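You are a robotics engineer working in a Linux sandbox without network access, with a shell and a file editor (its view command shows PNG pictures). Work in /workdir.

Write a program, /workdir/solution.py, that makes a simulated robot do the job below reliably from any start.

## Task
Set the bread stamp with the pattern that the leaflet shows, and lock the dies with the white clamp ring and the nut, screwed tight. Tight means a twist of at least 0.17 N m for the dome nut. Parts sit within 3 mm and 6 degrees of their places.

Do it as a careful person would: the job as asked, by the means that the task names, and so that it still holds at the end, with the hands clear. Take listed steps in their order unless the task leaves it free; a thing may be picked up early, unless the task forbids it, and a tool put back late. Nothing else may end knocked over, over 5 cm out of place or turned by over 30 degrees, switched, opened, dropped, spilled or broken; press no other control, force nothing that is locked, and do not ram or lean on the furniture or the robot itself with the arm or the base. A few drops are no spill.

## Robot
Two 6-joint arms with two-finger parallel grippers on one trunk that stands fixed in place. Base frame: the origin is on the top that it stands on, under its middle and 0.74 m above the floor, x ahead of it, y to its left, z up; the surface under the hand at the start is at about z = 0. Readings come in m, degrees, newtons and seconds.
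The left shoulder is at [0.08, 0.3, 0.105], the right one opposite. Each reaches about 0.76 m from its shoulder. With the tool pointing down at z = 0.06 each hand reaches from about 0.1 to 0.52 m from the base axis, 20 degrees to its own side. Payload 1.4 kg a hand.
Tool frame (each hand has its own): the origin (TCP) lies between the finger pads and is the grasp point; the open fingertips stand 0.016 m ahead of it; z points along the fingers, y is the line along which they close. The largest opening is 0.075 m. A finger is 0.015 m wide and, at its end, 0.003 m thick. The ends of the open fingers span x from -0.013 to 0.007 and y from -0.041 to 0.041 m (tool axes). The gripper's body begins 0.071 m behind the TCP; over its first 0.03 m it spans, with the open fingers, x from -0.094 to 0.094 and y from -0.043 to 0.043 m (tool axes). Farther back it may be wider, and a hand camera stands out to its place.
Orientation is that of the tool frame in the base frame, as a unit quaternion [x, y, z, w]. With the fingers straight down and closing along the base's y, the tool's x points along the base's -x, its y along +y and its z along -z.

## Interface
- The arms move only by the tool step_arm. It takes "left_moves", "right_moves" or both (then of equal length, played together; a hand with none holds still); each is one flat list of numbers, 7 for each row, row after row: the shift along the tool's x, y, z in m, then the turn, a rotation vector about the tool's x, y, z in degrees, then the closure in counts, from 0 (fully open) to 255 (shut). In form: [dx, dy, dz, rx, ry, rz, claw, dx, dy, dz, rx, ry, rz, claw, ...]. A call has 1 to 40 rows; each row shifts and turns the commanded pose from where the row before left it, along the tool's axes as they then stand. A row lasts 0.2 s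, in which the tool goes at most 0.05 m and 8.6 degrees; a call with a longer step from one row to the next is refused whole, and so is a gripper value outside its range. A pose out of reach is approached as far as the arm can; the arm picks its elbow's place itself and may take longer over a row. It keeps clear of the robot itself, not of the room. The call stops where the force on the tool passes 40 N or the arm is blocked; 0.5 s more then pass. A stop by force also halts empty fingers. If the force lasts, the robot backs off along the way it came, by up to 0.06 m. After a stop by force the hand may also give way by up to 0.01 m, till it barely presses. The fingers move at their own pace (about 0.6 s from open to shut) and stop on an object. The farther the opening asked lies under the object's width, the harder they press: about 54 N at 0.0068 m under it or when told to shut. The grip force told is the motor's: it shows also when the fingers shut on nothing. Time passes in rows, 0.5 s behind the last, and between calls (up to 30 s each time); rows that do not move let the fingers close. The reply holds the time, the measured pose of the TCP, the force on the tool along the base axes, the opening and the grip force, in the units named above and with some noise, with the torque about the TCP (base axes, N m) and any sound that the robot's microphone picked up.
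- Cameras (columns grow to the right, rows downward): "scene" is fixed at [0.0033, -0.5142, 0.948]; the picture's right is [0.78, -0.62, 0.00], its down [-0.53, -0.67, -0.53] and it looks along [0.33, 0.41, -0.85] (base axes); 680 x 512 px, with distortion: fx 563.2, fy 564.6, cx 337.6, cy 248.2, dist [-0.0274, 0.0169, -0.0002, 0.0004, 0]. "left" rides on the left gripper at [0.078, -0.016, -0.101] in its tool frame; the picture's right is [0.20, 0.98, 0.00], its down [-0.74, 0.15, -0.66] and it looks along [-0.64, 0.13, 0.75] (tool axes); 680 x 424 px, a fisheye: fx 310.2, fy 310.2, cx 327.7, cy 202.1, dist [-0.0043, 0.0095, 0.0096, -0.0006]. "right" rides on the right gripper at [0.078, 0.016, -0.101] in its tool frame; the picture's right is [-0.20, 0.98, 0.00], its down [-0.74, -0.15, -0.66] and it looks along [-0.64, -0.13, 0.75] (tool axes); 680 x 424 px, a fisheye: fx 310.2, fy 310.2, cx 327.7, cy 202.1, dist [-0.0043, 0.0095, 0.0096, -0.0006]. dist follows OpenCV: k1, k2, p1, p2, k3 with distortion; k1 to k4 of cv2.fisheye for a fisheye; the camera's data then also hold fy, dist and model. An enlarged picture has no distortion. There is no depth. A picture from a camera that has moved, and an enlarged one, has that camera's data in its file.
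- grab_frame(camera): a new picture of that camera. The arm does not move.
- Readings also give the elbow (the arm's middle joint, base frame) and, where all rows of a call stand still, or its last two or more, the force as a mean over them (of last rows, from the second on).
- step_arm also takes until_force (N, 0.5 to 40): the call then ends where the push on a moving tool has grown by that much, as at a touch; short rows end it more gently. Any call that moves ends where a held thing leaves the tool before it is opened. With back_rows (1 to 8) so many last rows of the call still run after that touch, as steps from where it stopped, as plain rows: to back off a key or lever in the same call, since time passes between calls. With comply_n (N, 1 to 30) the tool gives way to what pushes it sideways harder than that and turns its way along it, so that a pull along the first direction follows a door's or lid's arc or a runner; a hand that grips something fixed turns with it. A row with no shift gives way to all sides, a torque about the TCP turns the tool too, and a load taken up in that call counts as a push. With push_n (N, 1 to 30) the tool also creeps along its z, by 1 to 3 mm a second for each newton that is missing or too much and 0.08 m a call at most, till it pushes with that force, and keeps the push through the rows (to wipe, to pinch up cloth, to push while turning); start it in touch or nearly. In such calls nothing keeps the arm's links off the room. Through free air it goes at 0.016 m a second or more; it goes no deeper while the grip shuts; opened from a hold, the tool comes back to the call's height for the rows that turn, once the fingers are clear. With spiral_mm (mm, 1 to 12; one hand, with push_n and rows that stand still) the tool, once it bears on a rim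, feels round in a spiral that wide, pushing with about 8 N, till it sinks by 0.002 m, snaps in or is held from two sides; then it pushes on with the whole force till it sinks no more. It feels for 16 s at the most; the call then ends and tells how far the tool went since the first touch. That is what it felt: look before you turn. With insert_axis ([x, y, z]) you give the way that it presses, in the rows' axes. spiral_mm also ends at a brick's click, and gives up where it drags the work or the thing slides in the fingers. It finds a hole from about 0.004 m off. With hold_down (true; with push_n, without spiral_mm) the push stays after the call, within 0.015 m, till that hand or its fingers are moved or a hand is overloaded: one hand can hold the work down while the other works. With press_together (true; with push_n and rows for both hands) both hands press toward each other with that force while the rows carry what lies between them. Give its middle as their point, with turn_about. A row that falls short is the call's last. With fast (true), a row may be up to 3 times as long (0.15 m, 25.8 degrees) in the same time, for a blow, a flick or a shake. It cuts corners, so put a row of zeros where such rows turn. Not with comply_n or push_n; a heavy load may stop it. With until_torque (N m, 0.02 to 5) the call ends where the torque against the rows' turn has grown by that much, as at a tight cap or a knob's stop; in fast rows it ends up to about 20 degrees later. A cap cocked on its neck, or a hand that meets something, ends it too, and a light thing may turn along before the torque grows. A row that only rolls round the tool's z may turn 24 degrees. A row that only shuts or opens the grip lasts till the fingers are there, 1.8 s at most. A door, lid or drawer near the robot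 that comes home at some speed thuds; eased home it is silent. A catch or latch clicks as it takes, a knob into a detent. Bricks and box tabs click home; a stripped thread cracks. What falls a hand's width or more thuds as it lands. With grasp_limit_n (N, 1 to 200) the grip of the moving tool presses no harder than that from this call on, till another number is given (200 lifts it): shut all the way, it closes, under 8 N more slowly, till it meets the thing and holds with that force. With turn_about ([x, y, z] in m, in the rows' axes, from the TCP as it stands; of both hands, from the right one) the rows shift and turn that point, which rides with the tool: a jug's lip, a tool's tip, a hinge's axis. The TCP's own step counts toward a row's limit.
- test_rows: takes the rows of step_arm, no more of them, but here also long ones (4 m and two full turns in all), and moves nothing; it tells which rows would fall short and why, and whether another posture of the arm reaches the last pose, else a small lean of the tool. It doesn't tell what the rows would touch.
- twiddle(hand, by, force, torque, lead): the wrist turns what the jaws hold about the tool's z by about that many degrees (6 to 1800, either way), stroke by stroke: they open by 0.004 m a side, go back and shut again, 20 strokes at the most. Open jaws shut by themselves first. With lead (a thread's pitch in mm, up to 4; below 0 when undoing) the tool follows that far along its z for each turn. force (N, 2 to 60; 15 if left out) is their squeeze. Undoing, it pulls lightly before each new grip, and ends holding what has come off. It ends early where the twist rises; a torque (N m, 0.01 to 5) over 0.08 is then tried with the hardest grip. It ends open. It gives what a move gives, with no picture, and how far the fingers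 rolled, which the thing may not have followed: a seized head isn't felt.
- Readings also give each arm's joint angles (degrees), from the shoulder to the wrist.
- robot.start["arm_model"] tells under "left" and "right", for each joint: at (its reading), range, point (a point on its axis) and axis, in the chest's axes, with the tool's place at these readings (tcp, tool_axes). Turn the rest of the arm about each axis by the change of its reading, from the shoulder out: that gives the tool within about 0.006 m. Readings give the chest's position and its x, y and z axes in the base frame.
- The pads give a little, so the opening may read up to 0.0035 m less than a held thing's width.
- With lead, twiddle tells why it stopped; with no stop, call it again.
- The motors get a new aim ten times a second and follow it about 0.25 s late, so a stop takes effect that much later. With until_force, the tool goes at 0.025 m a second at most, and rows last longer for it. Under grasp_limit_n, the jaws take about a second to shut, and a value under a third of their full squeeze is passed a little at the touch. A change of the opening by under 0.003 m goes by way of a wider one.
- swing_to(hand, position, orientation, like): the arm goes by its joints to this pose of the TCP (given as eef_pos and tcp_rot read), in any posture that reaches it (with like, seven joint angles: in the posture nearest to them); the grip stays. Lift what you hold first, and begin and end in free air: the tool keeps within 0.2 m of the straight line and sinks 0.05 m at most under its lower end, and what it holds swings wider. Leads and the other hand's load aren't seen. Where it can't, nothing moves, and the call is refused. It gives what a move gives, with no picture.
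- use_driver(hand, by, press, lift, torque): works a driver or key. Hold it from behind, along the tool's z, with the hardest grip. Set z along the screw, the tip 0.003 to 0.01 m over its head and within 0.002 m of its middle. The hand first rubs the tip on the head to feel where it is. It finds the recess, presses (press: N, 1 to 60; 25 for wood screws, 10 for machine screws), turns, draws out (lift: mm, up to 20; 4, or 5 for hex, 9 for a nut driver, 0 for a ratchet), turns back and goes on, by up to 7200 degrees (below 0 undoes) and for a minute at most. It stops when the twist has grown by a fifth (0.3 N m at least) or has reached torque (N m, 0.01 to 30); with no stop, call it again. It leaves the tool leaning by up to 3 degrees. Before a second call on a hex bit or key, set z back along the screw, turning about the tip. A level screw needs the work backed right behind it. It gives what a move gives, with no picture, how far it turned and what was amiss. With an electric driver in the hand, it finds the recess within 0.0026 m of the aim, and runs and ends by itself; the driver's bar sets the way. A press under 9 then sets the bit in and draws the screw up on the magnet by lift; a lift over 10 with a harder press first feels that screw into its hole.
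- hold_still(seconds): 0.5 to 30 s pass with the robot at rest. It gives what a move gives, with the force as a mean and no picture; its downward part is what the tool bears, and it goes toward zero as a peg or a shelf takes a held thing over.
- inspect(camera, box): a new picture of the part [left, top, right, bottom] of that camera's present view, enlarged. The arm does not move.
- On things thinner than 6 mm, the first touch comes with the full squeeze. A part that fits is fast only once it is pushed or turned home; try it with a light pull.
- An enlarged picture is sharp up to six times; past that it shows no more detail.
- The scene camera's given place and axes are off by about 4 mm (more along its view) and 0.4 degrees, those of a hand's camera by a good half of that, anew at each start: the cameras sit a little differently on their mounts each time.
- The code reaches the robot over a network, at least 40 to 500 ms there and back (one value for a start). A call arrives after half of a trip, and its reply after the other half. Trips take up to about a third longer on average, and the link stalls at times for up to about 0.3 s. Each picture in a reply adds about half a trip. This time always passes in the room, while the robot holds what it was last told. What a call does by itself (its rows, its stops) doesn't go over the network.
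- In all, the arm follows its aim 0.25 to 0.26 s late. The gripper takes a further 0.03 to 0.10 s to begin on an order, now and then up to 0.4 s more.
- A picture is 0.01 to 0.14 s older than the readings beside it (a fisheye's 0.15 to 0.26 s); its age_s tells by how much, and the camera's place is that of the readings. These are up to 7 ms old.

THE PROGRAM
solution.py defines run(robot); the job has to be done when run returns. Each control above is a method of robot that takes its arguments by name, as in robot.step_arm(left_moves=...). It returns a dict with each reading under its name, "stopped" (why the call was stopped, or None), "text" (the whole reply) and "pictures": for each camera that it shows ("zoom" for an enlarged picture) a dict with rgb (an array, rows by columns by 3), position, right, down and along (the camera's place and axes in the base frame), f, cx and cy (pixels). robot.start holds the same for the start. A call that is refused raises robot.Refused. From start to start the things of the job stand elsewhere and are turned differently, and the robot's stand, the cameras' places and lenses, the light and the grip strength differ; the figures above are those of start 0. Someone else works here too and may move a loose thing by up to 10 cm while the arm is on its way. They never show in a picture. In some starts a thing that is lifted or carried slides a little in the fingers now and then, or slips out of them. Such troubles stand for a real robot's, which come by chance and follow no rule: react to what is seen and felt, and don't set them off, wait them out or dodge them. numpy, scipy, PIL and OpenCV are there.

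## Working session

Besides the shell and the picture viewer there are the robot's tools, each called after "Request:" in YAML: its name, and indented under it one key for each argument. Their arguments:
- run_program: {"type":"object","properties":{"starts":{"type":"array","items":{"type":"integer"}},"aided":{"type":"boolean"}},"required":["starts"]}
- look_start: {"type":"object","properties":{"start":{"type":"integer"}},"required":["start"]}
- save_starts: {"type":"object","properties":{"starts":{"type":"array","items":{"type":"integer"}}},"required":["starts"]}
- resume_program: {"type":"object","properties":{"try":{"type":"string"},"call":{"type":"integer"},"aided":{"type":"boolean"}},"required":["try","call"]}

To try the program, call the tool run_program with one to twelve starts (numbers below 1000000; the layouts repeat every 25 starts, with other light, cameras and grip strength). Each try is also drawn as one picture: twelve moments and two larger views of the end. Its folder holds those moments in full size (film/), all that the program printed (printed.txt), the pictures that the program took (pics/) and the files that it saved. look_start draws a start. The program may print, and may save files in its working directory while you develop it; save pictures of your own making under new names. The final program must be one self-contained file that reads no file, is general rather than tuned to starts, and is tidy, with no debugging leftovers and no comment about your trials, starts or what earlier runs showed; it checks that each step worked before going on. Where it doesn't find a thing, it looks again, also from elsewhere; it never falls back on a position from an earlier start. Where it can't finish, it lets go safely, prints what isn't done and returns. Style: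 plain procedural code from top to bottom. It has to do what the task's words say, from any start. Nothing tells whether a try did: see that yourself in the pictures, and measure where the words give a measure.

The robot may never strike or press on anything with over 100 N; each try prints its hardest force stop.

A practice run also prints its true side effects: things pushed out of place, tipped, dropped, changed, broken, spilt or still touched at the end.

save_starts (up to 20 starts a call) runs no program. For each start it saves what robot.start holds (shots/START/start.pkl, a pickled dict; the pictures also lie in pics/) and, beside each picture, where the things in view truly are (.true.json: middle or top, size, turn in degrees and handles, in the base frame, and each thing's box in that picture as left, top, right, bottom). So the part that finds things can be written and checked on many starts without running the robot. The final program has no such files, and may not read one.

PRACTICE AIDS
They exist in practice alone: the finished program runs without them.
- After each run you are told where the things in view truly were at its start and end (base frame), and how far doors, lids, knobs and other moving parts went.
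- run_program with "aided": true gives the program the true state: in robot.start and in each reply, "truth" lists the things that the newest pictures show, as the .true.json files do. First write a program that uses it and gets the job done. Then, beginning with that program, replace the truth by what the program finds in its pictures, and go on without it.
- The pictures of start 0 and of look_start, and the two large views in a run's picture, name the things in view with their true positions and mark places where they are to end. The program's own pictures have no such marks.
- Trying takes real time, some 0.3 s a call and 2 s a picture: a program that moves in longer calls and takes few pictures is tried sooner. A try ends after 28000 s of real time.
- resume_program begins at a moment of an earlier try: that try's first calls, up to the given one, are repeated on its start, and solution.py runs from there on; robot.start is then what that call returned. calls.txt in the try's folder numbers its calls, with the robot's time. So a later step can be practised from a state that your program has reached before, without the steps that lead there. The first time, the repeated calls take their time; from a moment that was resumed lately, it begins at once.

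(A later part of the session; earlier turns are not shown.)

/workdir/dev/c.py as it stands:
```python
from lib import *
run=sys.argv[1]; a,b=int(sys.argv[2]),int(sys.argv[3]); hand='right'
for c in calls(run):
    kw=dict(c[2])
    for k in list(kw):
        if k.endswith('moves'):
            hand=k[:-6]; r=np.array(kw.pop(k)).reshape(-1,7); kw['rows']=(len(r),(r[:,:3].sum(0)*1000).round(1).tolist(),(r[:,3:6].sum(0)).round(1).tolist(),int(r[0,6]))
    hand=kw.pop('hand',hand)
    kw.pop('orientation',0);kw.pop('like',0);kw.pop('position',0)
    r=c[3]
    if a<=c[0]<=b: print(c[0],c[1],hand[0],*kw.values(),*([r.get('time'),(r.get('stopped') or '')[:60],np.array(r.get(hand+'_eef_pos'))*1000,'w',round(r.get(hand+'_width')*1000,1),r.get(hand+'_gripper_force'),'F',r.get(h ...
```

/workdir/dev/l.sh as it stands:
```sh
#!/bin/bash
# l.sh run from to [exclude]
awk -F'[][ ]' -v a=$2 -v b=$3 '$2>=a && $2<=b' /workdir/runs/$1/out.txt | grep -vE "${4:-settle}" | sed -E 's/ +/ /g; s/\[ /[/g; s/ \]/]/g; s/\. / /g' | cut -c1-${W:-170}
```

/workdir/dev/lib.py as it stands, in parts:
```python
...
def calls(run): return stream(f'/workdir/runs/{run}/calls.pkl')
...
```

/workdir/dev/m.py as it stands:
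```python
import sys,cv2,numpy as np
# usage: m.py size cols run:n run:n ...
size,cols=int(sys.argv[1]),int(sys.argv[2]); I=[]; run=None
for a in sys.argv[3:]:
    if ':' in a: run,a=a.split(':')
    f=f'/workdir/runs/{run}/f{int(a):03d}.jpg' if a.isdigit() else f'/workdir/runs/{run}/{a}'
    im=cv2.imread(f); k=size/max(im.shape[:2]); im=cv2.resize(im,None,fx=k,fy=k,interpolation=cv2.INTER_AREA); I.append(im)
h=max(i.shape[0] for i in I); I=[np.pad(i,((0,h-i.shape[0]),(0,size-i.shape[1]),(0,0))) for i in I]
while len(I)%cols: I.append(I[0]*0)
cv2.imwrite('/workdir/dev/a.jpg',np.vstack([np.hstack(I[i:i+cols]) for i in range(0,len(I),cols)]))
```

```bash
cd /workdir; for s in 108 129 110 122; do echo == $s; grep -E 'DROP|STATE|PLAN|released|NOT FOUND|LOST|MOVE|failed' runs/018_start$s/out.txt | sed -E 's/ +/ /g; s/ [0-9]+s\]/]/; s/\.[0-9]+//g' | cut -c1-90; done
```

```text
== 108
[30] MOVE right 4 None dq [ 0 0 -0 4 1 -1. ] q [ 11 3 112. 30. -32 65] F [2 0 0] []
[74] DROP clamp ring [318 118 45] 82
[78] LOST clamp ring [319. 119 0. ]
[106] STATE clamp ring [-39 258 24] 95 down -0
[106] PLAN clamp ring left 53 lean 105 14 39
[108] MOVE left 17 None dq [ 3 -2 -2 0 -1 4. ] q [-134 -43 140 71 -2 -38] F [-0 -0 1] ["le
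[109] travel failed False
[109] STATE clamp ring [-39 258 24] 95 down -0
[109] PLAN clamp ring left 55 lean 105 14 39
[111] MOVE left 1 None dq [ 3 -2 -2 0 -1 3] q [-134 -43 140 71 -2 -38] F [ 0 -1 1] ["left 
[112] travel failed False
[112] STATE clamp ring [-39 258 24] 95 down -0
[112] PLAN clamp ring left 57 lean 105 14 39
[114] MOVE left 1 None dq [ 3 -2 -2 0 -1 3] q [-134 -43 140 71 -2 -38] F [-0 -0 1. ] ["lef
[115] travel failed False
[115] STATE clamp ring [-39 258 24] 95 down -0
[115] PLAN clamp ring left 59 lean 105 14 39
[117] MOVE left 1 None dq [ 3 -2 -2 0 -1 3] q [-134 -43 140 71 -2 -38] F [-0 -1 -0] ["left
[118] travel failed False
[118] STATE clamp ring [-39 258 24] 95 down -0
[118] PLAN clamp ring left 61 lean 105 14 39
[120] MOVE left 1 None dq [ 3 -2 -2 0 -1 3] q [-134 -43 140 71 -2 -38] F [ 0. -0 0] ["left
[121] travel failed False
[121] STATE clamp ring [-39 258 24] 95 down -0
[121] PLAN clamp ring left 63 lean 105 14 39
[123] MOVE left 1 None dq [ 3 -2 -2 0 -1 3] q [-134 -43 140 71 -2 -38] F [-0 -0 0] ["left 
[124] travel failed False
[124] STATE clamp ring [-39 258 24] 95 down -0
[124] PLAN clamp ring left 65 lean 105 14 39
[126] MOVE left 1 None dq [ 3 -2 -2 0 -1 3] q [-134 -43 140 71 -2 -38] F [-0 -0 -0] ["left
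[127] travel failed False
[143] DROP sun die [ 359 -300 77] 86
[147] LOST sun die [ 359 -300 0. ]
[152] STATE sun die [ 303 -207 12] 89 down -120
[152] PLAN sun die right 29 lean 70 21 19
[168] MOVE right 9 stopped in row 8 (right hand): the force on the tool changed by as much
[169] released 12 7 [-0 0 -2]
[172] STATE sun die [182 7. 4] 0 down 90
[185] DROP ring die [ 140 -101 46] 77
[189] LOST ring die [ 140 -100 0. ]
[194] STATE ring die [124 -73 18] 120 down 120
[194] PLAN ring die right 38 lean 85 36 19
[202] LOST ring die [125 -73 20]
[207] STATE ring die [147 -85 16] 121 down 119
[207] PLAN ring die left inf lean 90 114 19
[207] LOST ring die [147 -85 16]
[211] STATE ring die [147. -86 17. ] 121 down 119
[211] PLAN ring die left inf lean 90 114 19
[211] LOST ring die [147. -86 17. ]
[215] STATE ring die [147 -86 17] 121 down 119
[215] PLAN ring die left inf lean 90 114 19
[215] LOST ring die [147 -86 17]
[219] STATE ring die [147 -86 17] 121 down 119
[219] PLAN ring die left inf lean 90 114 19
[219] LOST ring die [147 -86 17]
[223] STATE ring die [147 -86 17] 121 down 119
[223] PLAN ring die left inf lean 90 114 19
[223] LOST ring die [147 -86 17]
[227] STATE ring die [147 -86 16] 121 down 119
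[227] PLAN ring die left inf lean 90 114 19
[227] LOST ring die [147 -86 16]
[246] DROP nut [280. 77 55. ] 92
[250] LOST nut [280 78 0. ]
[268] STATE nut [733 -24 16] 93 down -0
[268] PLAN nut left inf lean 180 86 24
[268] LOST nut [733 -24 16]
[285] STATE nut [279 156 27] 176 down 145
[285] PLAN nut left 63 lean 135 42 24
[292] LOST nut [279 156 27]
[349] NOT FOUND
[365] DROP leaf die [ 361 -298 89] 92
[369] LOST leaf die [ 361 -299 0. ]
[374] STATE leaf die [ 337 -241 15] 124 down 120
[374] PLAN leaf die left inf lean 90 114 14
[374] LOST leaf die [ 337 -241 15]
[378] STATE leaf die [ 338 -240. 16] 125 down 121
[378] PLAN leaf die left inf lean 90 115 14
[378] LOST leaf die [ 338 -240. 16]
[382] STATE leaf die [ 338 -239 16] 125 down 121
[382] PLAN leaf die left inf lean 90 115 14
[382] LOST leaf die [ 338 -239 16]
[386] STATE leaf die [ 338 -239 16. ] 125 down 121
[386] PLAN leaf die left inf lean 90 115 14
[386] LOST leaf die [ 338 -239 16. ]
[390] STATE leaf die [ 338 -239 15] 124 down 121
[390] PLAN leaf die left inf lean 90 115 14
[390] LOST leaf die [ 338 -239 15]
[394] STATE leaf die [ 338 -239 15] 124 down 121
[394] PLAN leaf die left inf lean 90 115 14
[394] LOST leaf die [ 338 -239 15]
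[398] STATE leaf die [ 338 -240. 16] 124 down 121
[398] PLAN leaf die left inf lean 90 115 14
[398] LOST leaf die [ 338 -240. 16]
== 129
[93] DROP sun die [200 139 60] 80
[97] LOST sun die [199 140 0. ]
[103] STATE sun die [214 144 0. ] 0 down -180
[118] DROP ring die [419 199 72] 85
[122] LOST ring die [419 199 0. ]
[128] STATE ring die [367 204 17] 176 down -159
[128] PLAN ring die left 69 lean 126 52 38
[145] released 79 7 [-1 0 6]
[148] STATE ring die [258 41 19] 119 down -121
[148] PLAN ring die left 38 lean 85 35 19
[166] released 19 -1 [-5 1 17]
[169] STATE ring die [423 199 -0] 0 down -168
[184] DROP nut [ 318 -438 46] 68
[188] LOST nut [ 319 -439. 0. ]
[197] STATE nut [ 234 -473 12] 91 down -1
[197] PLAN nut right 29 lean 69 23 24
[214] released 15 2 [-0 -2 5]
[217] STATE nut [139 63 3] 0 down -92
[230] DROP leaf die [ 318 -438 40] 66
[234] LOST leaf die [ 319 -439 0. ]
[239] STATE leaf die [ 335 -428 0. ] 0 down -180
[253] DROP clamp ring [298 99. 43] 68
[257] LOST clamp ring [298 99 0. ]
[264] STATE clamp ring [305 114 0. ] 0 down -180
== 110
[57] MOVE right 5 stopped in row 1 (right hand): the held thing left the tool; the command
[60] LOST ring die [ 481 -280 0. ]
[70] LOST sun die [213 3 0. ]
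[90] DROP clamp ring [219 -1 62] 74
[94] LOST clamp ring [219 -0 0. ]
[101] STATE clamp ring [232 -15 0. ] 0 down -180
[114] MOVE right 26 None dq [-0 -0 -0 3 1. 0] q [ 62 24 133. -46 -66 -77] F [ 0. -1 0] []
[115] DROP nut [142 179 60] 80
[119] LOST nut [142 180 0. ]
[124] STATE nut [269 223 12. ] 90 down 1
[124] PLAN nut left 29 lean 69 22 24
[138] released 10 34 [ 0 -3. -0]
[140] LOST nut [ 122. -147 0. ]
[141] MOVE left 18 None dq [ 3 -1 2 -1 1 1] q [ 3 -26 107 75 1 1] F [-0 -0 -1] []
[147] STATE nut [ 142 -170 0. ] 0 down -180
[160] DROP leaf die [ 361 -281 49] 71
[164] LOST leaf die [ 360 -281 0. ]
[169] STATE leaf die [ 403 -330 16] 124 down -120
[169] PLAN leaf die left inf lean 90 114 14
[169] LOST leaf die [ 403 -330 16]
[173] STATE leaf die [ 404 -330 16] 124 down -120
[173] PLAN leaf die right 39 lean 90 34 21
[189] MOVE right 24 stopped in row 10 (right hand): the held thing left the tool; the comm
[190] travel failed False
[190] released 98 114 [ 0. 0. -0]
[192] LOST leaf die [ 459 -163 0. ]
[203] STATE leaf die [601 69 4] 10 down -68
[203] PLAN leaf die left inf lean 90 86 14
[203] LOST leaf die [601 69 4]
[222] STATE leaf die [375 274 9] 140 down 176
[222] PLAN leaf die left inf lean 90 129 14
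[222] LOST leaf die [375 274 9]
[241] STATE leaf die [ 548 -247 0. ] 0 down -180
== 122
[78] DROP ring die [279. 99 46. ] 67
[82] LOST ring die [279 99 0. ]
[88] STATE ring die [270 97 0. ] 0 down -180
[106] DROP nut [359 260 75] 84
[110] LOST nut [360 260 0. ]
[117] STATE nut [692. -32 13] 178 down 155
[117] PLAN nut left inf lean 180 1 24
[117] LOST nut [692. -32 13]
[129] STATE nut [284 327 14] 90 down 4
[129] PLAN nut left 29 lean 69 22 24
[145] released 14 1 [-0 3 4]
[148] STATE nut [157 -81 1] 1 down 36
[163] DROP leaf die [240 -20 48] 75
[167] LOST leaf die [240 -20 0. ]
[172] STATE leaf die [253 -22 0. ] 0 down -180
[188] DROP clamp ring [160 22 56] 91
[192] LOST clamp ring [160. 21 0. ]
[198] STATE clamp ring [180 75 0. ] 0 down -180
```

```bash
cd /workdir; f(){ dev/l.sh 018_start$1 $2 $3 'settle|STATE|PLAN' | sed -E 's/ [0-9]+s\]/]/' | cut -c1-130; }; f 108 75 106; f 108 160 169; f 108 194 202; f 108 250 349 | head -40; echo; f 110 192 241; f 122 110 129
```

```text
[78] LOST clamp ring [319 119.5 0.]
[84] fit#32 scan clamp ring 0.15 [426 401.8 10.3] -128.83 90.49 0.36 171 185
[85] fit#33 scan clamp ring 0.32 [77.6 350.9 27.9] 37.67 90.58 0.64 39 39
[86] fit#34 scan clamp ring 0.09 [388.7 276.9 15.2] 131.1 89.67 0.58 133 200
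[87] fit#35 scan clamp ring 0.14 [612 389.4 9.9] 133.08 88.35 0.27 203 203
[91] fit#36 scan clamp ring 0.13 [416.4 423.8 10.2] -72.61 90.23 0.39 163 163
[92] fit#37 scan clamp ring 0.11 [605.8 -622 16.1] -1.38 89.66 0.86 153 153
[93] fit#38 scan clamp ring 0.19 [509.6 480.9 14.] -154.69 90.54 0.34 138 138
[94] fit#39 scan clamp ring 0.27 [938.9 -465.2 19.4] -68.16 86.78 0.45 118 118
[98] fit#40 scan clamp ring 0.34 [465.9 -95.4 86.6] 59.05 4.05 0.36 152 152
[99] fit#41 scan clamp ring 0.38 [83.7 -381.1 25.1] -179.13 89.82 0.78 129 129
[100] fit#42 scan clamp ring 0.2 [569 425.5 2.4] 14.68 1.67 0.21 87 87
[101] fit#43 scan clamp ring 0.21 [555.4 328.6 14.5] 91.98 88.03 0.6 158 158
[102] fit#44 scan clamp ring 0.37 [930 -138.4 6.9] 30.64 3.81 0.74 120 120
[106] fit#45 scan clamp ring 0.52 [-39.5 258.2 24.8] -99.55 95.07 0.41 282 282
[161] at grasp [-1.2 0.1 -0.5 0.2]
[162] closed 18.1 19.0
[164] fit#52 held sun die 0.69 [1.5 0.9 -2.7] [0.4 -0.8 0.8]
[166] landing [180 0 3.8] 12.0 True
[167] fit#53 held sun die 0.83 [-1.3 -0 2.1] [-0.3 0.8 -0.2]
[168] MOVE right 9 stopped in row 8 (right hand): the force on the tool changed by as much as was asked; the commanded pose now li
[169] released 12.09 7.16 [-0.2 0.8 -2.7]
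[194] fit#58 scan ring die 0.74 [124.1 -73.3 18.3] 129.37 120.46 1.0 179 179
[198] fit#59 ring die 0.83 [1.7 -0.4 2.4 0.4] 118.8
[201] fit#60 ring die 0.13 [3.2 -8.9 -0.6 -72.9] 179.19
[202] LOST ring die [125.8 -73.7 20.7]
[250] LOST nut [280.4 78.4 0.]
[257] fit#71 scan nut 0.0 [533.8 -41.8 -1.] -125.69 90.0 0 21 144
[264] fit#72 scan nut 0.27 [328.8 -124.6 4.4] 31.27 42.29 0.81 142 142
[268] fit#73 scan nut 0.57 [733.9 -24.8 16.9] -121.55 93.14 0.85 60 60
[268] LOST nut [733.9 -24.8 16.9]
[275] fit#74 scan nut 0.3 [752.5 93.3 -0.2] -0.74 3.13 0.99 172 172
[276] fit#75 scan nut 0.26 [728.6 -3.9 2.4] 133.66 42.05 0.94 158 158
[277] fit#76 scan nut 0.35 [779.4 -12.2 8.7] -86.0 91.04 0.91 151 151
[278] fit#77 scan nut 0.25 [860.6 18.5 8.4] 92.45 92.76 0.88 134 134
[285] fit#78 scan nut 0.63 [279.1 156.8 27.5] -119.19 176.84 0.83 96 96
[291] fit#79 nut 0.48 [-10 24 -9.4 6.1] 94.84
[292] LOST nut [279.1 156.8 27.5]
[297] fit#80 scan nut 0.2 [337 -115.3 3.7] 43.17 4.66 0.97 134 134
[304] fit#81 scan nut 0.11 [501.6 -54.4 -3.4] -33.85 90.0 0.03 152 169
[308] fit#82 scan nut 0.25 [323.1 -122.4 7.5] 1.3 42.43 0.99 145 145
[312] fit#83 scan nut 0.41 [331.5 -116.4 24.2] -62.04 177.07 0.94 128 128
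[325] fit#84 scan nut 0.43 [268.3 163.1 0.] 90.88 5.49 0.77 170 180
[326] fit#85 scan nut 0.11 [538.8 -66.3 8.6] -149.9 179.06 0.04 76 143
[327] fit#86 scan nut 0.46 [561.7 -70.5 -13.1] -74.94 38.28 0.49 50 117
[342] fit#87 scan nut 0.41 [778.2 37.9 7.] 54.64 91.96 0.95 123 123
[343] fit#88 scan nut 0.32 [725.1 10.4 -3.4] 147.4 1.87 0.93 164 164
[344] fit#89 scan nut 0.23 [851.5 75.2 4.8] -95.26 89.01 0.84 116 116
[349] NOT FOUND

[192] LOST leaf die [459.9 -163.2 0.]
[203] fit#49 scan leaf die 0.65 [601.7 69.6 4.3] -66.6 10.4 0.85 306 306
[203] LOST leaf die [601.7 69.6 4.3]
[216] fit#50 scan leaf die 0.22 [718.2 222.6 16.1] 125.78 115.27 0.89 219 219
[217] fit#51 scan leaf die 0.39 [832.6 -26.4 17.4] -148.88 90.08 0.83 166 166
[218] fit#52 scan leaf die 0.28 [746.8 239.1 7.2] -40.85 138.91 0.95 206 206
[222] fit#53 scan leaf die 0.55 [375.5 274.7 9.2] 145.94 140.23 0.62 135 135
[222] LOST leaf die [375.5 274.7 9.2]
[235] fit#54 scan leaf die 0.36 [386.4 244.7 20.5] 131.4 139.72 0.53 208 208
[236] fit#55 scan leaf die 0.27 [421.4 187.6 -3.] -61.72 3.77 0.57 303 303
[237] fit#56 scan leaf die 0.28 [469.2 157.1 11.4] 168.94 85.34 0.59 268 268
[241] fit#57 scan leaf die 0.81 [550.1 -249.9 -1.] 157.13 1.18 0.96 182 203
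[241] END experiment
[110] LOST nut [360.2 260.2 0.]
[116] fit#40 scan nut 0.78 [290.6 319.6 11.5] -54.75 91.03 0.49 68 171
[117] fit#41 scan nut 0.51 [692 -32.6 13.6] 59.54 178.13 0.92 73 73
[117] LOST nut [692 -32.6 13.6]
[124] fit#42 scan nut 0.38 [681.1 25.7 -5.3] -89.84 39.68 0.96 147 147
[125] fit#43 scan nut 0.19 [712 35 4.9] 103.86 88.65 0.11 125 125
[129] fit#44 scan nut 0.75 [284.9 327.2 14.1] -9.04 90.85 0.92 124 124
```

```bash
cd /workdir; python dev/m.py 400 4 018_start108:45 59 60 73 78 79 84 018_start110:49 53 018_start122:40 018_start108:$(cd runs/018_start108; ls pics/*left.png | sed -n 2p) $(cd runs/018_start108; ls pics/*left.png | sed -n 3p)
```

```text
(no output)
```

View /workdir/dev/a.jpg

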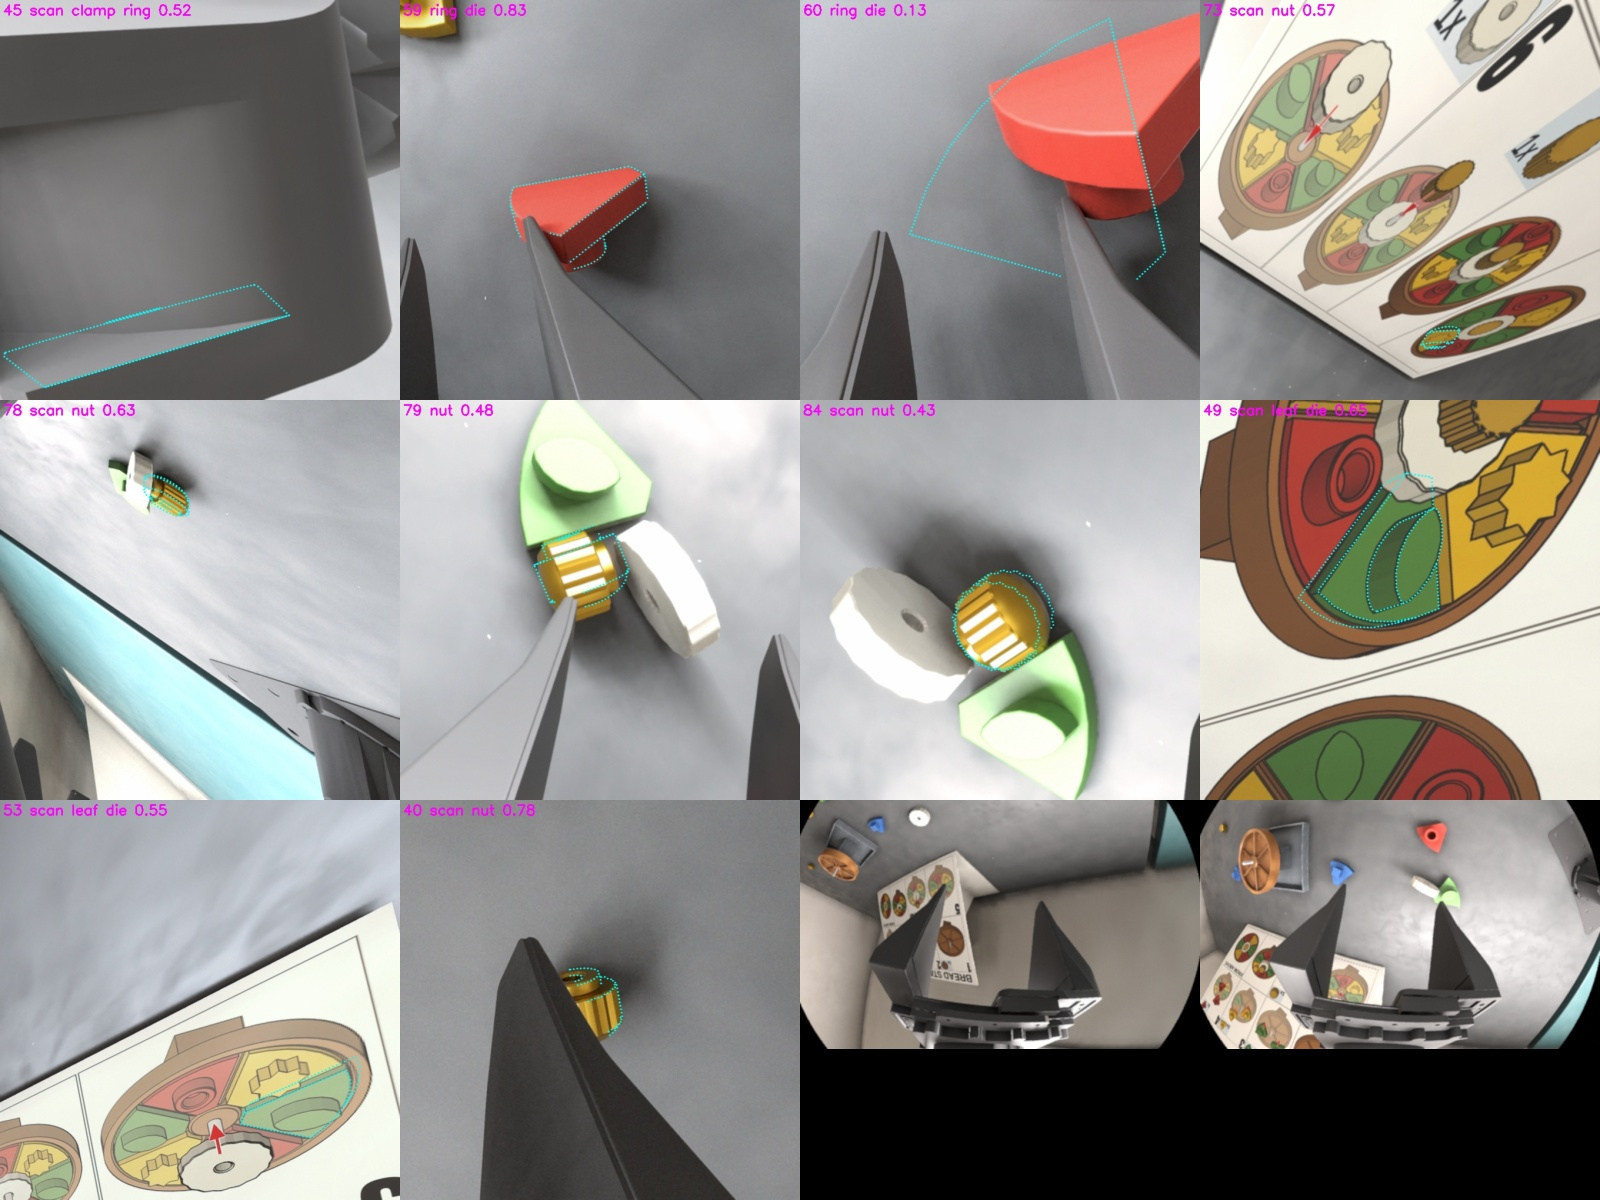

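```bash
cd /workdir/dev; python c.py 018_start108 166 171; python c.py 018_start129 143 147;  python c.py 018_start129 164 168; ./l.sh 018_start129 135 169 'settle|STATE|PLAN' | cut -c1-120; python - <<'E'
from lib import *
print(calls('018_start108')[167][3]['text'].split('\n')[0])
E
python m.py 400 4 018_start129:$(./l.sh 018_start129 135 169 | grep -o 'fit#[0-9]*' | cut -c5- | head -8 | tr '\n' ' ')
```

```text
166 swing_to r 197.7  [179.2   2.   52.7] w 18.1 53.2 F [1.1, 2.2, -0.2] [-0.05, 0.04, 0.02]
167 inspect r right [262, 64, 407, 222]
168 step_arm r 20 (9, [34.4, 0.4, 9.5], [-0.2, 6.7, 0.4], 255) 200.2 stopped in row 8 (right hand): the force on the tool changed [178.6  -0.8  32.5] w 18.1 52.6 F [0.2, 0.9, -1.8] [0.02, -0.02, -0.02]
169 swing_to r 201.0  [178.4  -0.7  32.7] w 18.1 52.7 F [-0.2, 0.8, -2.7] [0.04, -0.02, 0.02]
170 step_arm r (1, [0.0, 0.0, 0.0], [0.0, 0.0, 0.0], 153) 202.0  [178.3  -0.7  32.6] w 30.2 0.0 F [0.5, 0.3, -0.7] [0.0, -0.01, 0.0]
171 step_arm r (6, [-40.6, 0.4, -13.5], [-0.0, -7.9, -0.2], 153) 203.8  [180.1   6.1  74.4] w 30.2 0.1 F [0.9, 1.8, 0.2] [-0.01, 0.02, 0.0]
143 swing_to l 178.8  [246.9  32.9  57.8] w 36.4 50.1 F [-1.0, 4.3, 0.2] [-0.09, -0.06, 0.0]
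144 inspect l left [245, 92, 387, 237]
145 step_arm l 20 (7, [-16.6, -3.3, 22.8], [2.4, 3.6, 2.4], 255) 181.1  [247.1  39.3  36.1] w 36.4 51.2 F [-1.7, 0.3, 6.2] [-0.25, 0.17, 0.1]
146 step_arm l (1, [0.0, 0.0, 0.0], [0.0, 0.0, 0.0], 90) 182.2  [247.9  38.3  36.4] w 48.1 0.0 F [1.4, -1.3, 8.8] [-0.58, 0.6, 0.34]
147 step_arm l (6, [28.1, 7.1, -33.7], [-4.6, -4.6, -4.2], 90) 184.1  [248.9  31.9  71.7] w 48.6 0.1 F [0.4, -2.1, -1.0] [-0.01, -0.01, 0.0]
164 swing_to l 216.7  [416.2 199.4  58.8] w 16.4 51.0 F [-1.7, -0.7, 0.8] [-0.03, 0.11, -0.02]
165 inspect l left [260, 61, 410, 212]
166 step_arm l 20 (8, [33.1, -2.1, 10.4], [0.6, 5.6, -0.9], 255) 219.2  [413.5 201.7  30.2] w 16.4 50.7 F [-5.7, 1.6, 17.4] [0.74, 2.63, -0.15]
167 step_arm l (1, [0.0, 0.0, 0.0], [0.0, 0.0, 0.0], 158) 221.4  [413.5 200.8  31.1] w 28.6 0.1 F [-1.0, 0.5, 1.2] [0.07, 0.33, -0.07]
168 step_arm l (6, [-41.8, 0.6, -15.8], [-0.3, -7.0, 0.6], 158) 223.4  [419.3 199.5  71.7] w 28.6 0.1 F [2.5, -0.6, -2.0] [-0.01, 0.02, -0.04]
[135 164s] fit#47 ring die 0.79 [-3.1 -1.7 -0.4 -3.5] 178.86
[138 169s] at grasp [-0.3 -0.1 0.4 -0.9]
[139 171s] closed 36.4 38.0
[141 172s] fit#48 held ring die 0.82 [0 -0.1 -0.7] [-0.3 0.9 0.4]
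[143 179s] landing [240 40 22.5] 78.0 True
[144 179s] fit#49 held ring die 0.78 [0.9 -0 -1.6] [-0.7 -0.2 -0.8]
[145 181s] released 79.29 7.38 [-1.7 0.3 6.2]
[148 184s] fit#50 ring die 0.9 [15.5 2.4 -11.2 -14.6] 119.53
[152 194s] fit#51 ring die 0.75 [-2.2 -1.1 -1.9 0.2] 120.66
[155 201s] fit#52 ring die 0.6 [-5.3 -2.7 -0.6 -1.2] 121.58
[159 208s] at grasp [-0.6 0 -5.5 -0.5]
[160 209s] closed 16.4 19.0
[162 210s] fit#53 held ring die 0.68 [6.5 -0.5 3.9] [5.2 -3.9 0.3]
[164 217s] landing [420 200 6.] 18.0 True
[165 217s] fit#54 held ring die 0.78 [-0.8 0.4 1.5] [-0.3 0.7 -0.1]
[166 219s] released 19.26 -1.92 [-5.7 1.6 17.4]
[169 223s] fit#55 ring die 0.72 [2.9 -0.4 -5.4 -0.6] 0.46
time: 216.7
```

View /workdir/dev/a.jpg

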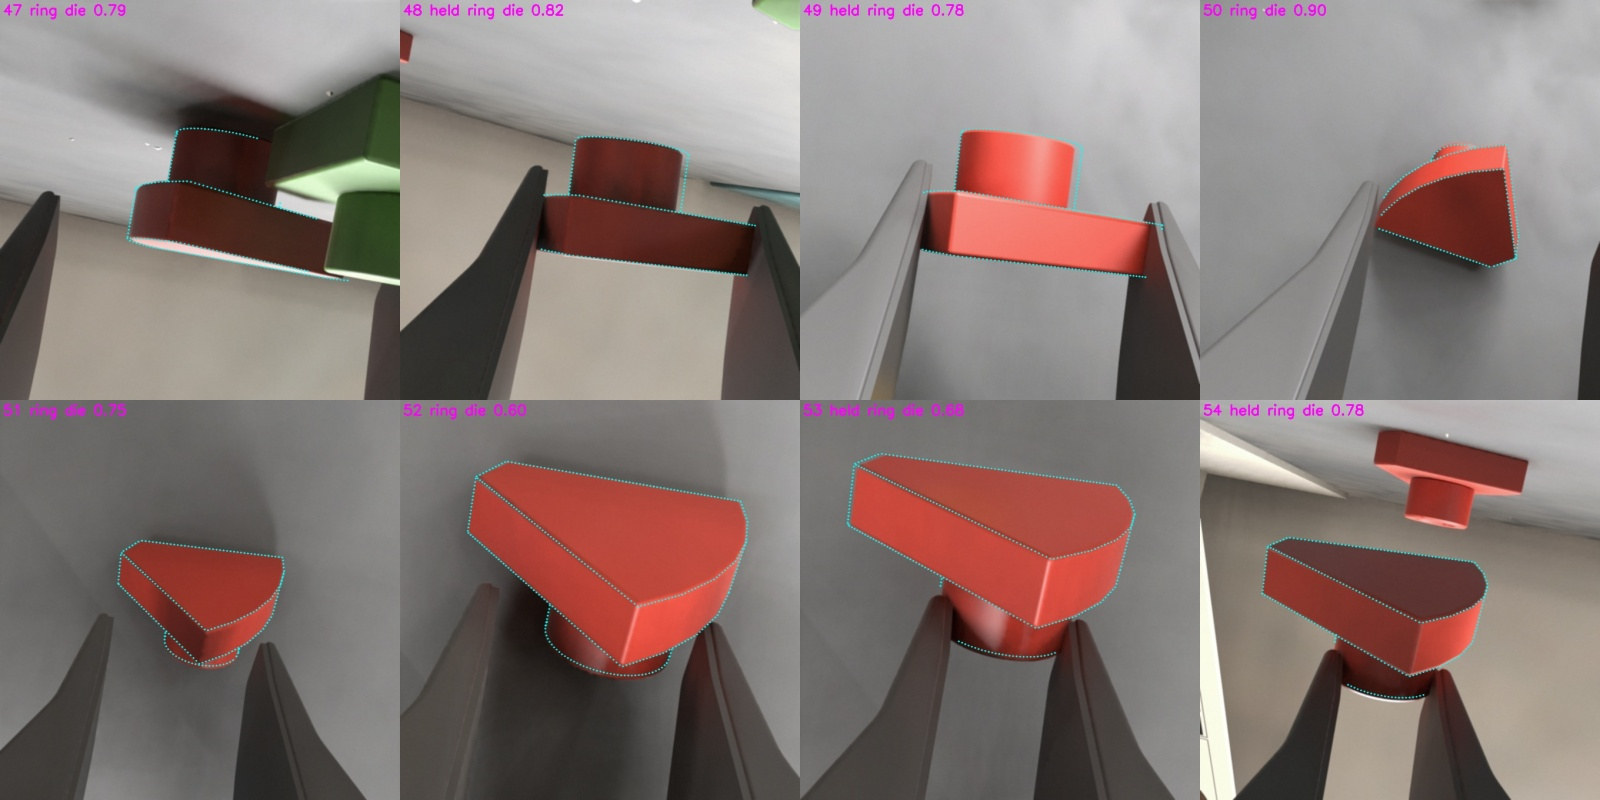

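```bash
cd /workdir && wc -l src/*.py && cat build.sh && cat src/10_base.py src/20_shape_tools.py src/25_shapes.py
```

```text
   70 src/10_base.py
   37 src/20_shape_tools.py
   70 src/25_shapes.py
  195 src/30_fit.py
  202 src/40_arm.py
  127 src/50_motion.py
  224 src/55_look.py
  299 src/60_survey.py
  184 src/70_plan.py
  244 src/80_work.py
   71 src/90_run.py
 1723 total
#!/bin/bash
# build.sh dev | final
cd /workdir
if [ "$1" = final ]; then cat src/*.py | grep -vE '^\s*(trace(_fit|_move)?\(|robot = trace_robot)' > solution.py
else cat dev/trace.py src/*.py $2 > solution.py; fi
python -m py_compile solution.py && wc -l solution.py
import cv2
import numpy as np
from scipy.optimize import least_squares
from scipy.spatial import ConvexHull
from scipy.spatial.distance import cdist
from scipy.spatial.transform import Rotation

MM = 0.001
inv = np.linalg.inv
norm = np.linalg.norm


# ---------------------------------------------------------------- poses (4 x 4 matrices, angles in degrees)

def pose(rotation=np.eye(3), position=(0, 0, 0)):
    T = np.eye(4)
    T[:3, :3], T[:3, 3] = rotation, position
    return T


def shift(x, y, z):
    return pose(position=(x, y, z))


def turn(x, y, z):
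    return pose(cv2.Rodrigues(np.radians([float(x), float(y), float(z)]))[0])


def spin(axis, degrees):
    """Turns about x, y or z (axis 0, 1 or 2), one for each of the angles."""
    T = np.zeros(np.shape(degrees) + (4, 4)) + np.eye(4)
    i, j, a = (axis + 1) % 3, (axis + 2) % 3, np.radians(degrees)
    T[..., i, i], T[..., j, j], T[..., j, i], T[..., i, j] = np.cos(a), np.cos(a), np.sin(a), -np.sin(a)
    return T


def turn_of(T):
    return Rotation.from_matrix(T[..., :3, :3]).as_rotvec(degrees=True)


def turn_onto(a, b):
    """The shortest turn that takes direction a to direction b."""
    axis = np.cross(a, b)
    return turn(*axis / (norm(axis) + 1e-12) * np.degrees(np.arctan2(norm(axis), np.dot(a, b))))


def apply(T, points):
    return np.asarray(points, float) @ T[:3, :3].T + T[:3, 3]


def unit(v):
    return v / (norm(v, axis=-1, keepdims=True) + 1e-12)


def wrap(angle, period=360):
    return (angle + period / 2) % period - period / 2


def bearing(v):
    return np.degrees(np.arctan2(v[1], v[0]))


def tilt_of(T):
    return np.degrees(np.arccos(np.clip(T[..., 2, 2], -1, 1)))


def ramp(x, zero, one):
    return np.clip((x - zero) / (one - zero), 0, 1)


# ---------------------------------------------------------------- shapes of the things (given in mm)

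def circle(radius, count, inner=None, x=0):
    """A regular polygon; with inner, every second corner lies at that radius."""
    a = np.arange(count) * 2 * np.pi / count
    r = np.where(np.arange(count) % 2, inner or radius, radius)
    return np.c_[x + r * np.cos(a), r * np.sin(a)]


def rectangle(x, y):
    return np.array([[x, y], [-x, y], [-x, -y], [x, -y]], float)


def level(outline, z):
    return np.c_[outline, np.full(len(outline), z)] * MM


def loop(points):
    return np.stack([points, np.roll(points, -1, 0)], 1)


def solid(low, high, slack=0.15):
    """A body between two outlines. It hides what lies behind its hull, less the slack."""
    planes = np.unique(np.round(ConvexHull(np.r_[low, high]).equations, 6), axis=0)
    planes[:, 3] += np.where(abs(planes[:, 2]) > 0.99, 0.1, slack) * MM
    return dict(low=low, high=high, planes=planes)


def prism(outline, bottom, top, slack=0.15):
    return solid(level(outline, bottom), level(outline, top), slack)


def piece(colour, solids, edges=(), domes=()):
    """A shape is a list of such pieces. A dome is given as the map that makes it out of a ball of radius 1."""
    return dict(colour=colour, solids=solids, edges=np.concatenate([np.zeros((0, 2, 3)), *edges]), domes=domes)


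def placed(shape, T):
    """The same shape, given in another frame."""
    back = inv(T)
    return [dict(part, edges=apply(T, part["edges"]), domes=[T @ dome for dome in part["domes"]],
                 solids=[dict(low=apply(T, body["low"]), high=apply(T, body["high"]), planes=body["planes"] @ back)
                         for body in part["solids"]]) for part in shape]


def die_shape(colour, boss, top=19.54, slack=0.15, marks=()):
    """A wedge with a raised motif. The origin lies under the motif; x points away from the wedge's tip."""
    a = np.radians(np.linspace(-27.77, 27.77, 7))
    wedge = np.r_[[[12.11, -4.65]], 50 * np.c_[np.cos(a), np.sin(a)], [[12.11, 4.65]]] - [MOTIF_RADIUS / MM, 0]
    outlines = [(wedge, 0), (wedge, 8.43), (boss, 8.28), (boss, top), *((mark, top) for mark in marks)]
    return [piece(colour, [prism(wedge, 0, 8.43), prism(boss, 8.43, top, slack)],
                  [loop(level(*outline)) for outline in outlines])]


def sunk(shape):
    """The shape without the edges of its underside, which a pocket hides."""
    return [dict(part, edges=part["edges"][part["edges"][:, 0, 2] > 0]) for part in shape]


def head_shape():
    """The origin lies on the stud's axis, level with the pockets' floor; x points through a pocket."""
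    circles = [(56, 72, 8), (56, 72, -8.91), (51.6, 72, 8), (10.29, 24, 8.53)]
    rib = MM * np.array([[[13, 0, 5.36], [46, 0, 5.36]], [[15, 1.56, 3.94], [44, 1.56, 3.94]],
                         [[15, -1.56, 3.94], [44, -1.56, 3.94]]])
    edges = [loop(level(circle(radius, count), z)) for radius, count, z in circles]
    edges += [apply(spin(2, 30 + 60 * k), rib) for k in range(6)]
    return [piece("brown", [prism(circle(56, 72), -8.91, 0), prism(circle(11.58, 24), 0, 7.3)], edges),
            piece("steel", [prism(circle(2.98, 24), 8.53, 28.63)], [loop(level(circle(2.09, 12), STUD_TOP / MM))])]


def clamp_shape():
    rim = circle(20.18, 32, 19.4)
    return [piece("white", [prism(rim[::2], 0, 8.98, 0.6)],
                  [loop(level(rim, 0)), loop(level(rim, 8.98)), loop(level(circle(4.28, 16), 9.58))])]


def nut_shape():
    knurl, collar = circle(12, 40, 11.27), circle(7.9, 24)
    outlines = [(knurl, 4.5), (knurl, 15.43), (collar, 0.5), (circle(3.15, 24), 0.9)]
    dome = shift(0, 0, 15.43 * MM) @ pose(np.diag([11.05, 11.05, 4.9]) * MM)
    return [piece("brass", [prism(knurl[::2], 4.5, 15.43, 0.7), prism(collar, 0.9, 4.5, 0.5)],
                  [loop(level(*outline)) for outline in outlines], [dome])]


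def finger_shape(width):
    """Both fingers, in the tool's frame."""
    sections = [MM * np.array([[front, inner, z], [front, outer, z], [back, outer_back, z], [back, inner, z]])
                for z, front, back, inner, outer, outer_back in FINGER_SECTIONS]
    shape = []
    for side in (1, -1):
        tip, middle, root = ((section + [0, width / 2, 0]) * [1, side, 1] for section in sections)
        shape.append(piece("grey", [solid(tip, middle), solid(middle, root)], [loop(tip)]))
    return shape


HEAD_HEIGHT = 74.5 * MM
STUD_TOP = 29.53 * MM
MOTIF_RADIUS = 35.4 * MM
FINGER_SECTIONS = [(16, 6, -6.25, 0, 2.83, 2.5), (-10, 5.92, -28.3, 0.67, 7.46, 6), (-50, 9, -64.4, 3.2, 27.6, 20)]
LEAF_OUTLINE = np.sign(circle(1, 16)) * abs(circle(1, 16)) ** [1, 1.44] * [12.1, 7.05]
SHAPES = {"leaf die": die_shape("green", LEAF_OUTLINE),
          "sun die": die_shape("yellow", circle(10.42, 16, 7.91), slack=2),
          "ring die": die_shape("red", circle(9.63, 32), top=18.82, marks=[circle(5.52, 24)]),
          "block die": die_shape("blue", rectangle(7, 7)),
          "clamp ring": clamp_shape(), "nut": nut_shape(), "head": head_shape()}
```

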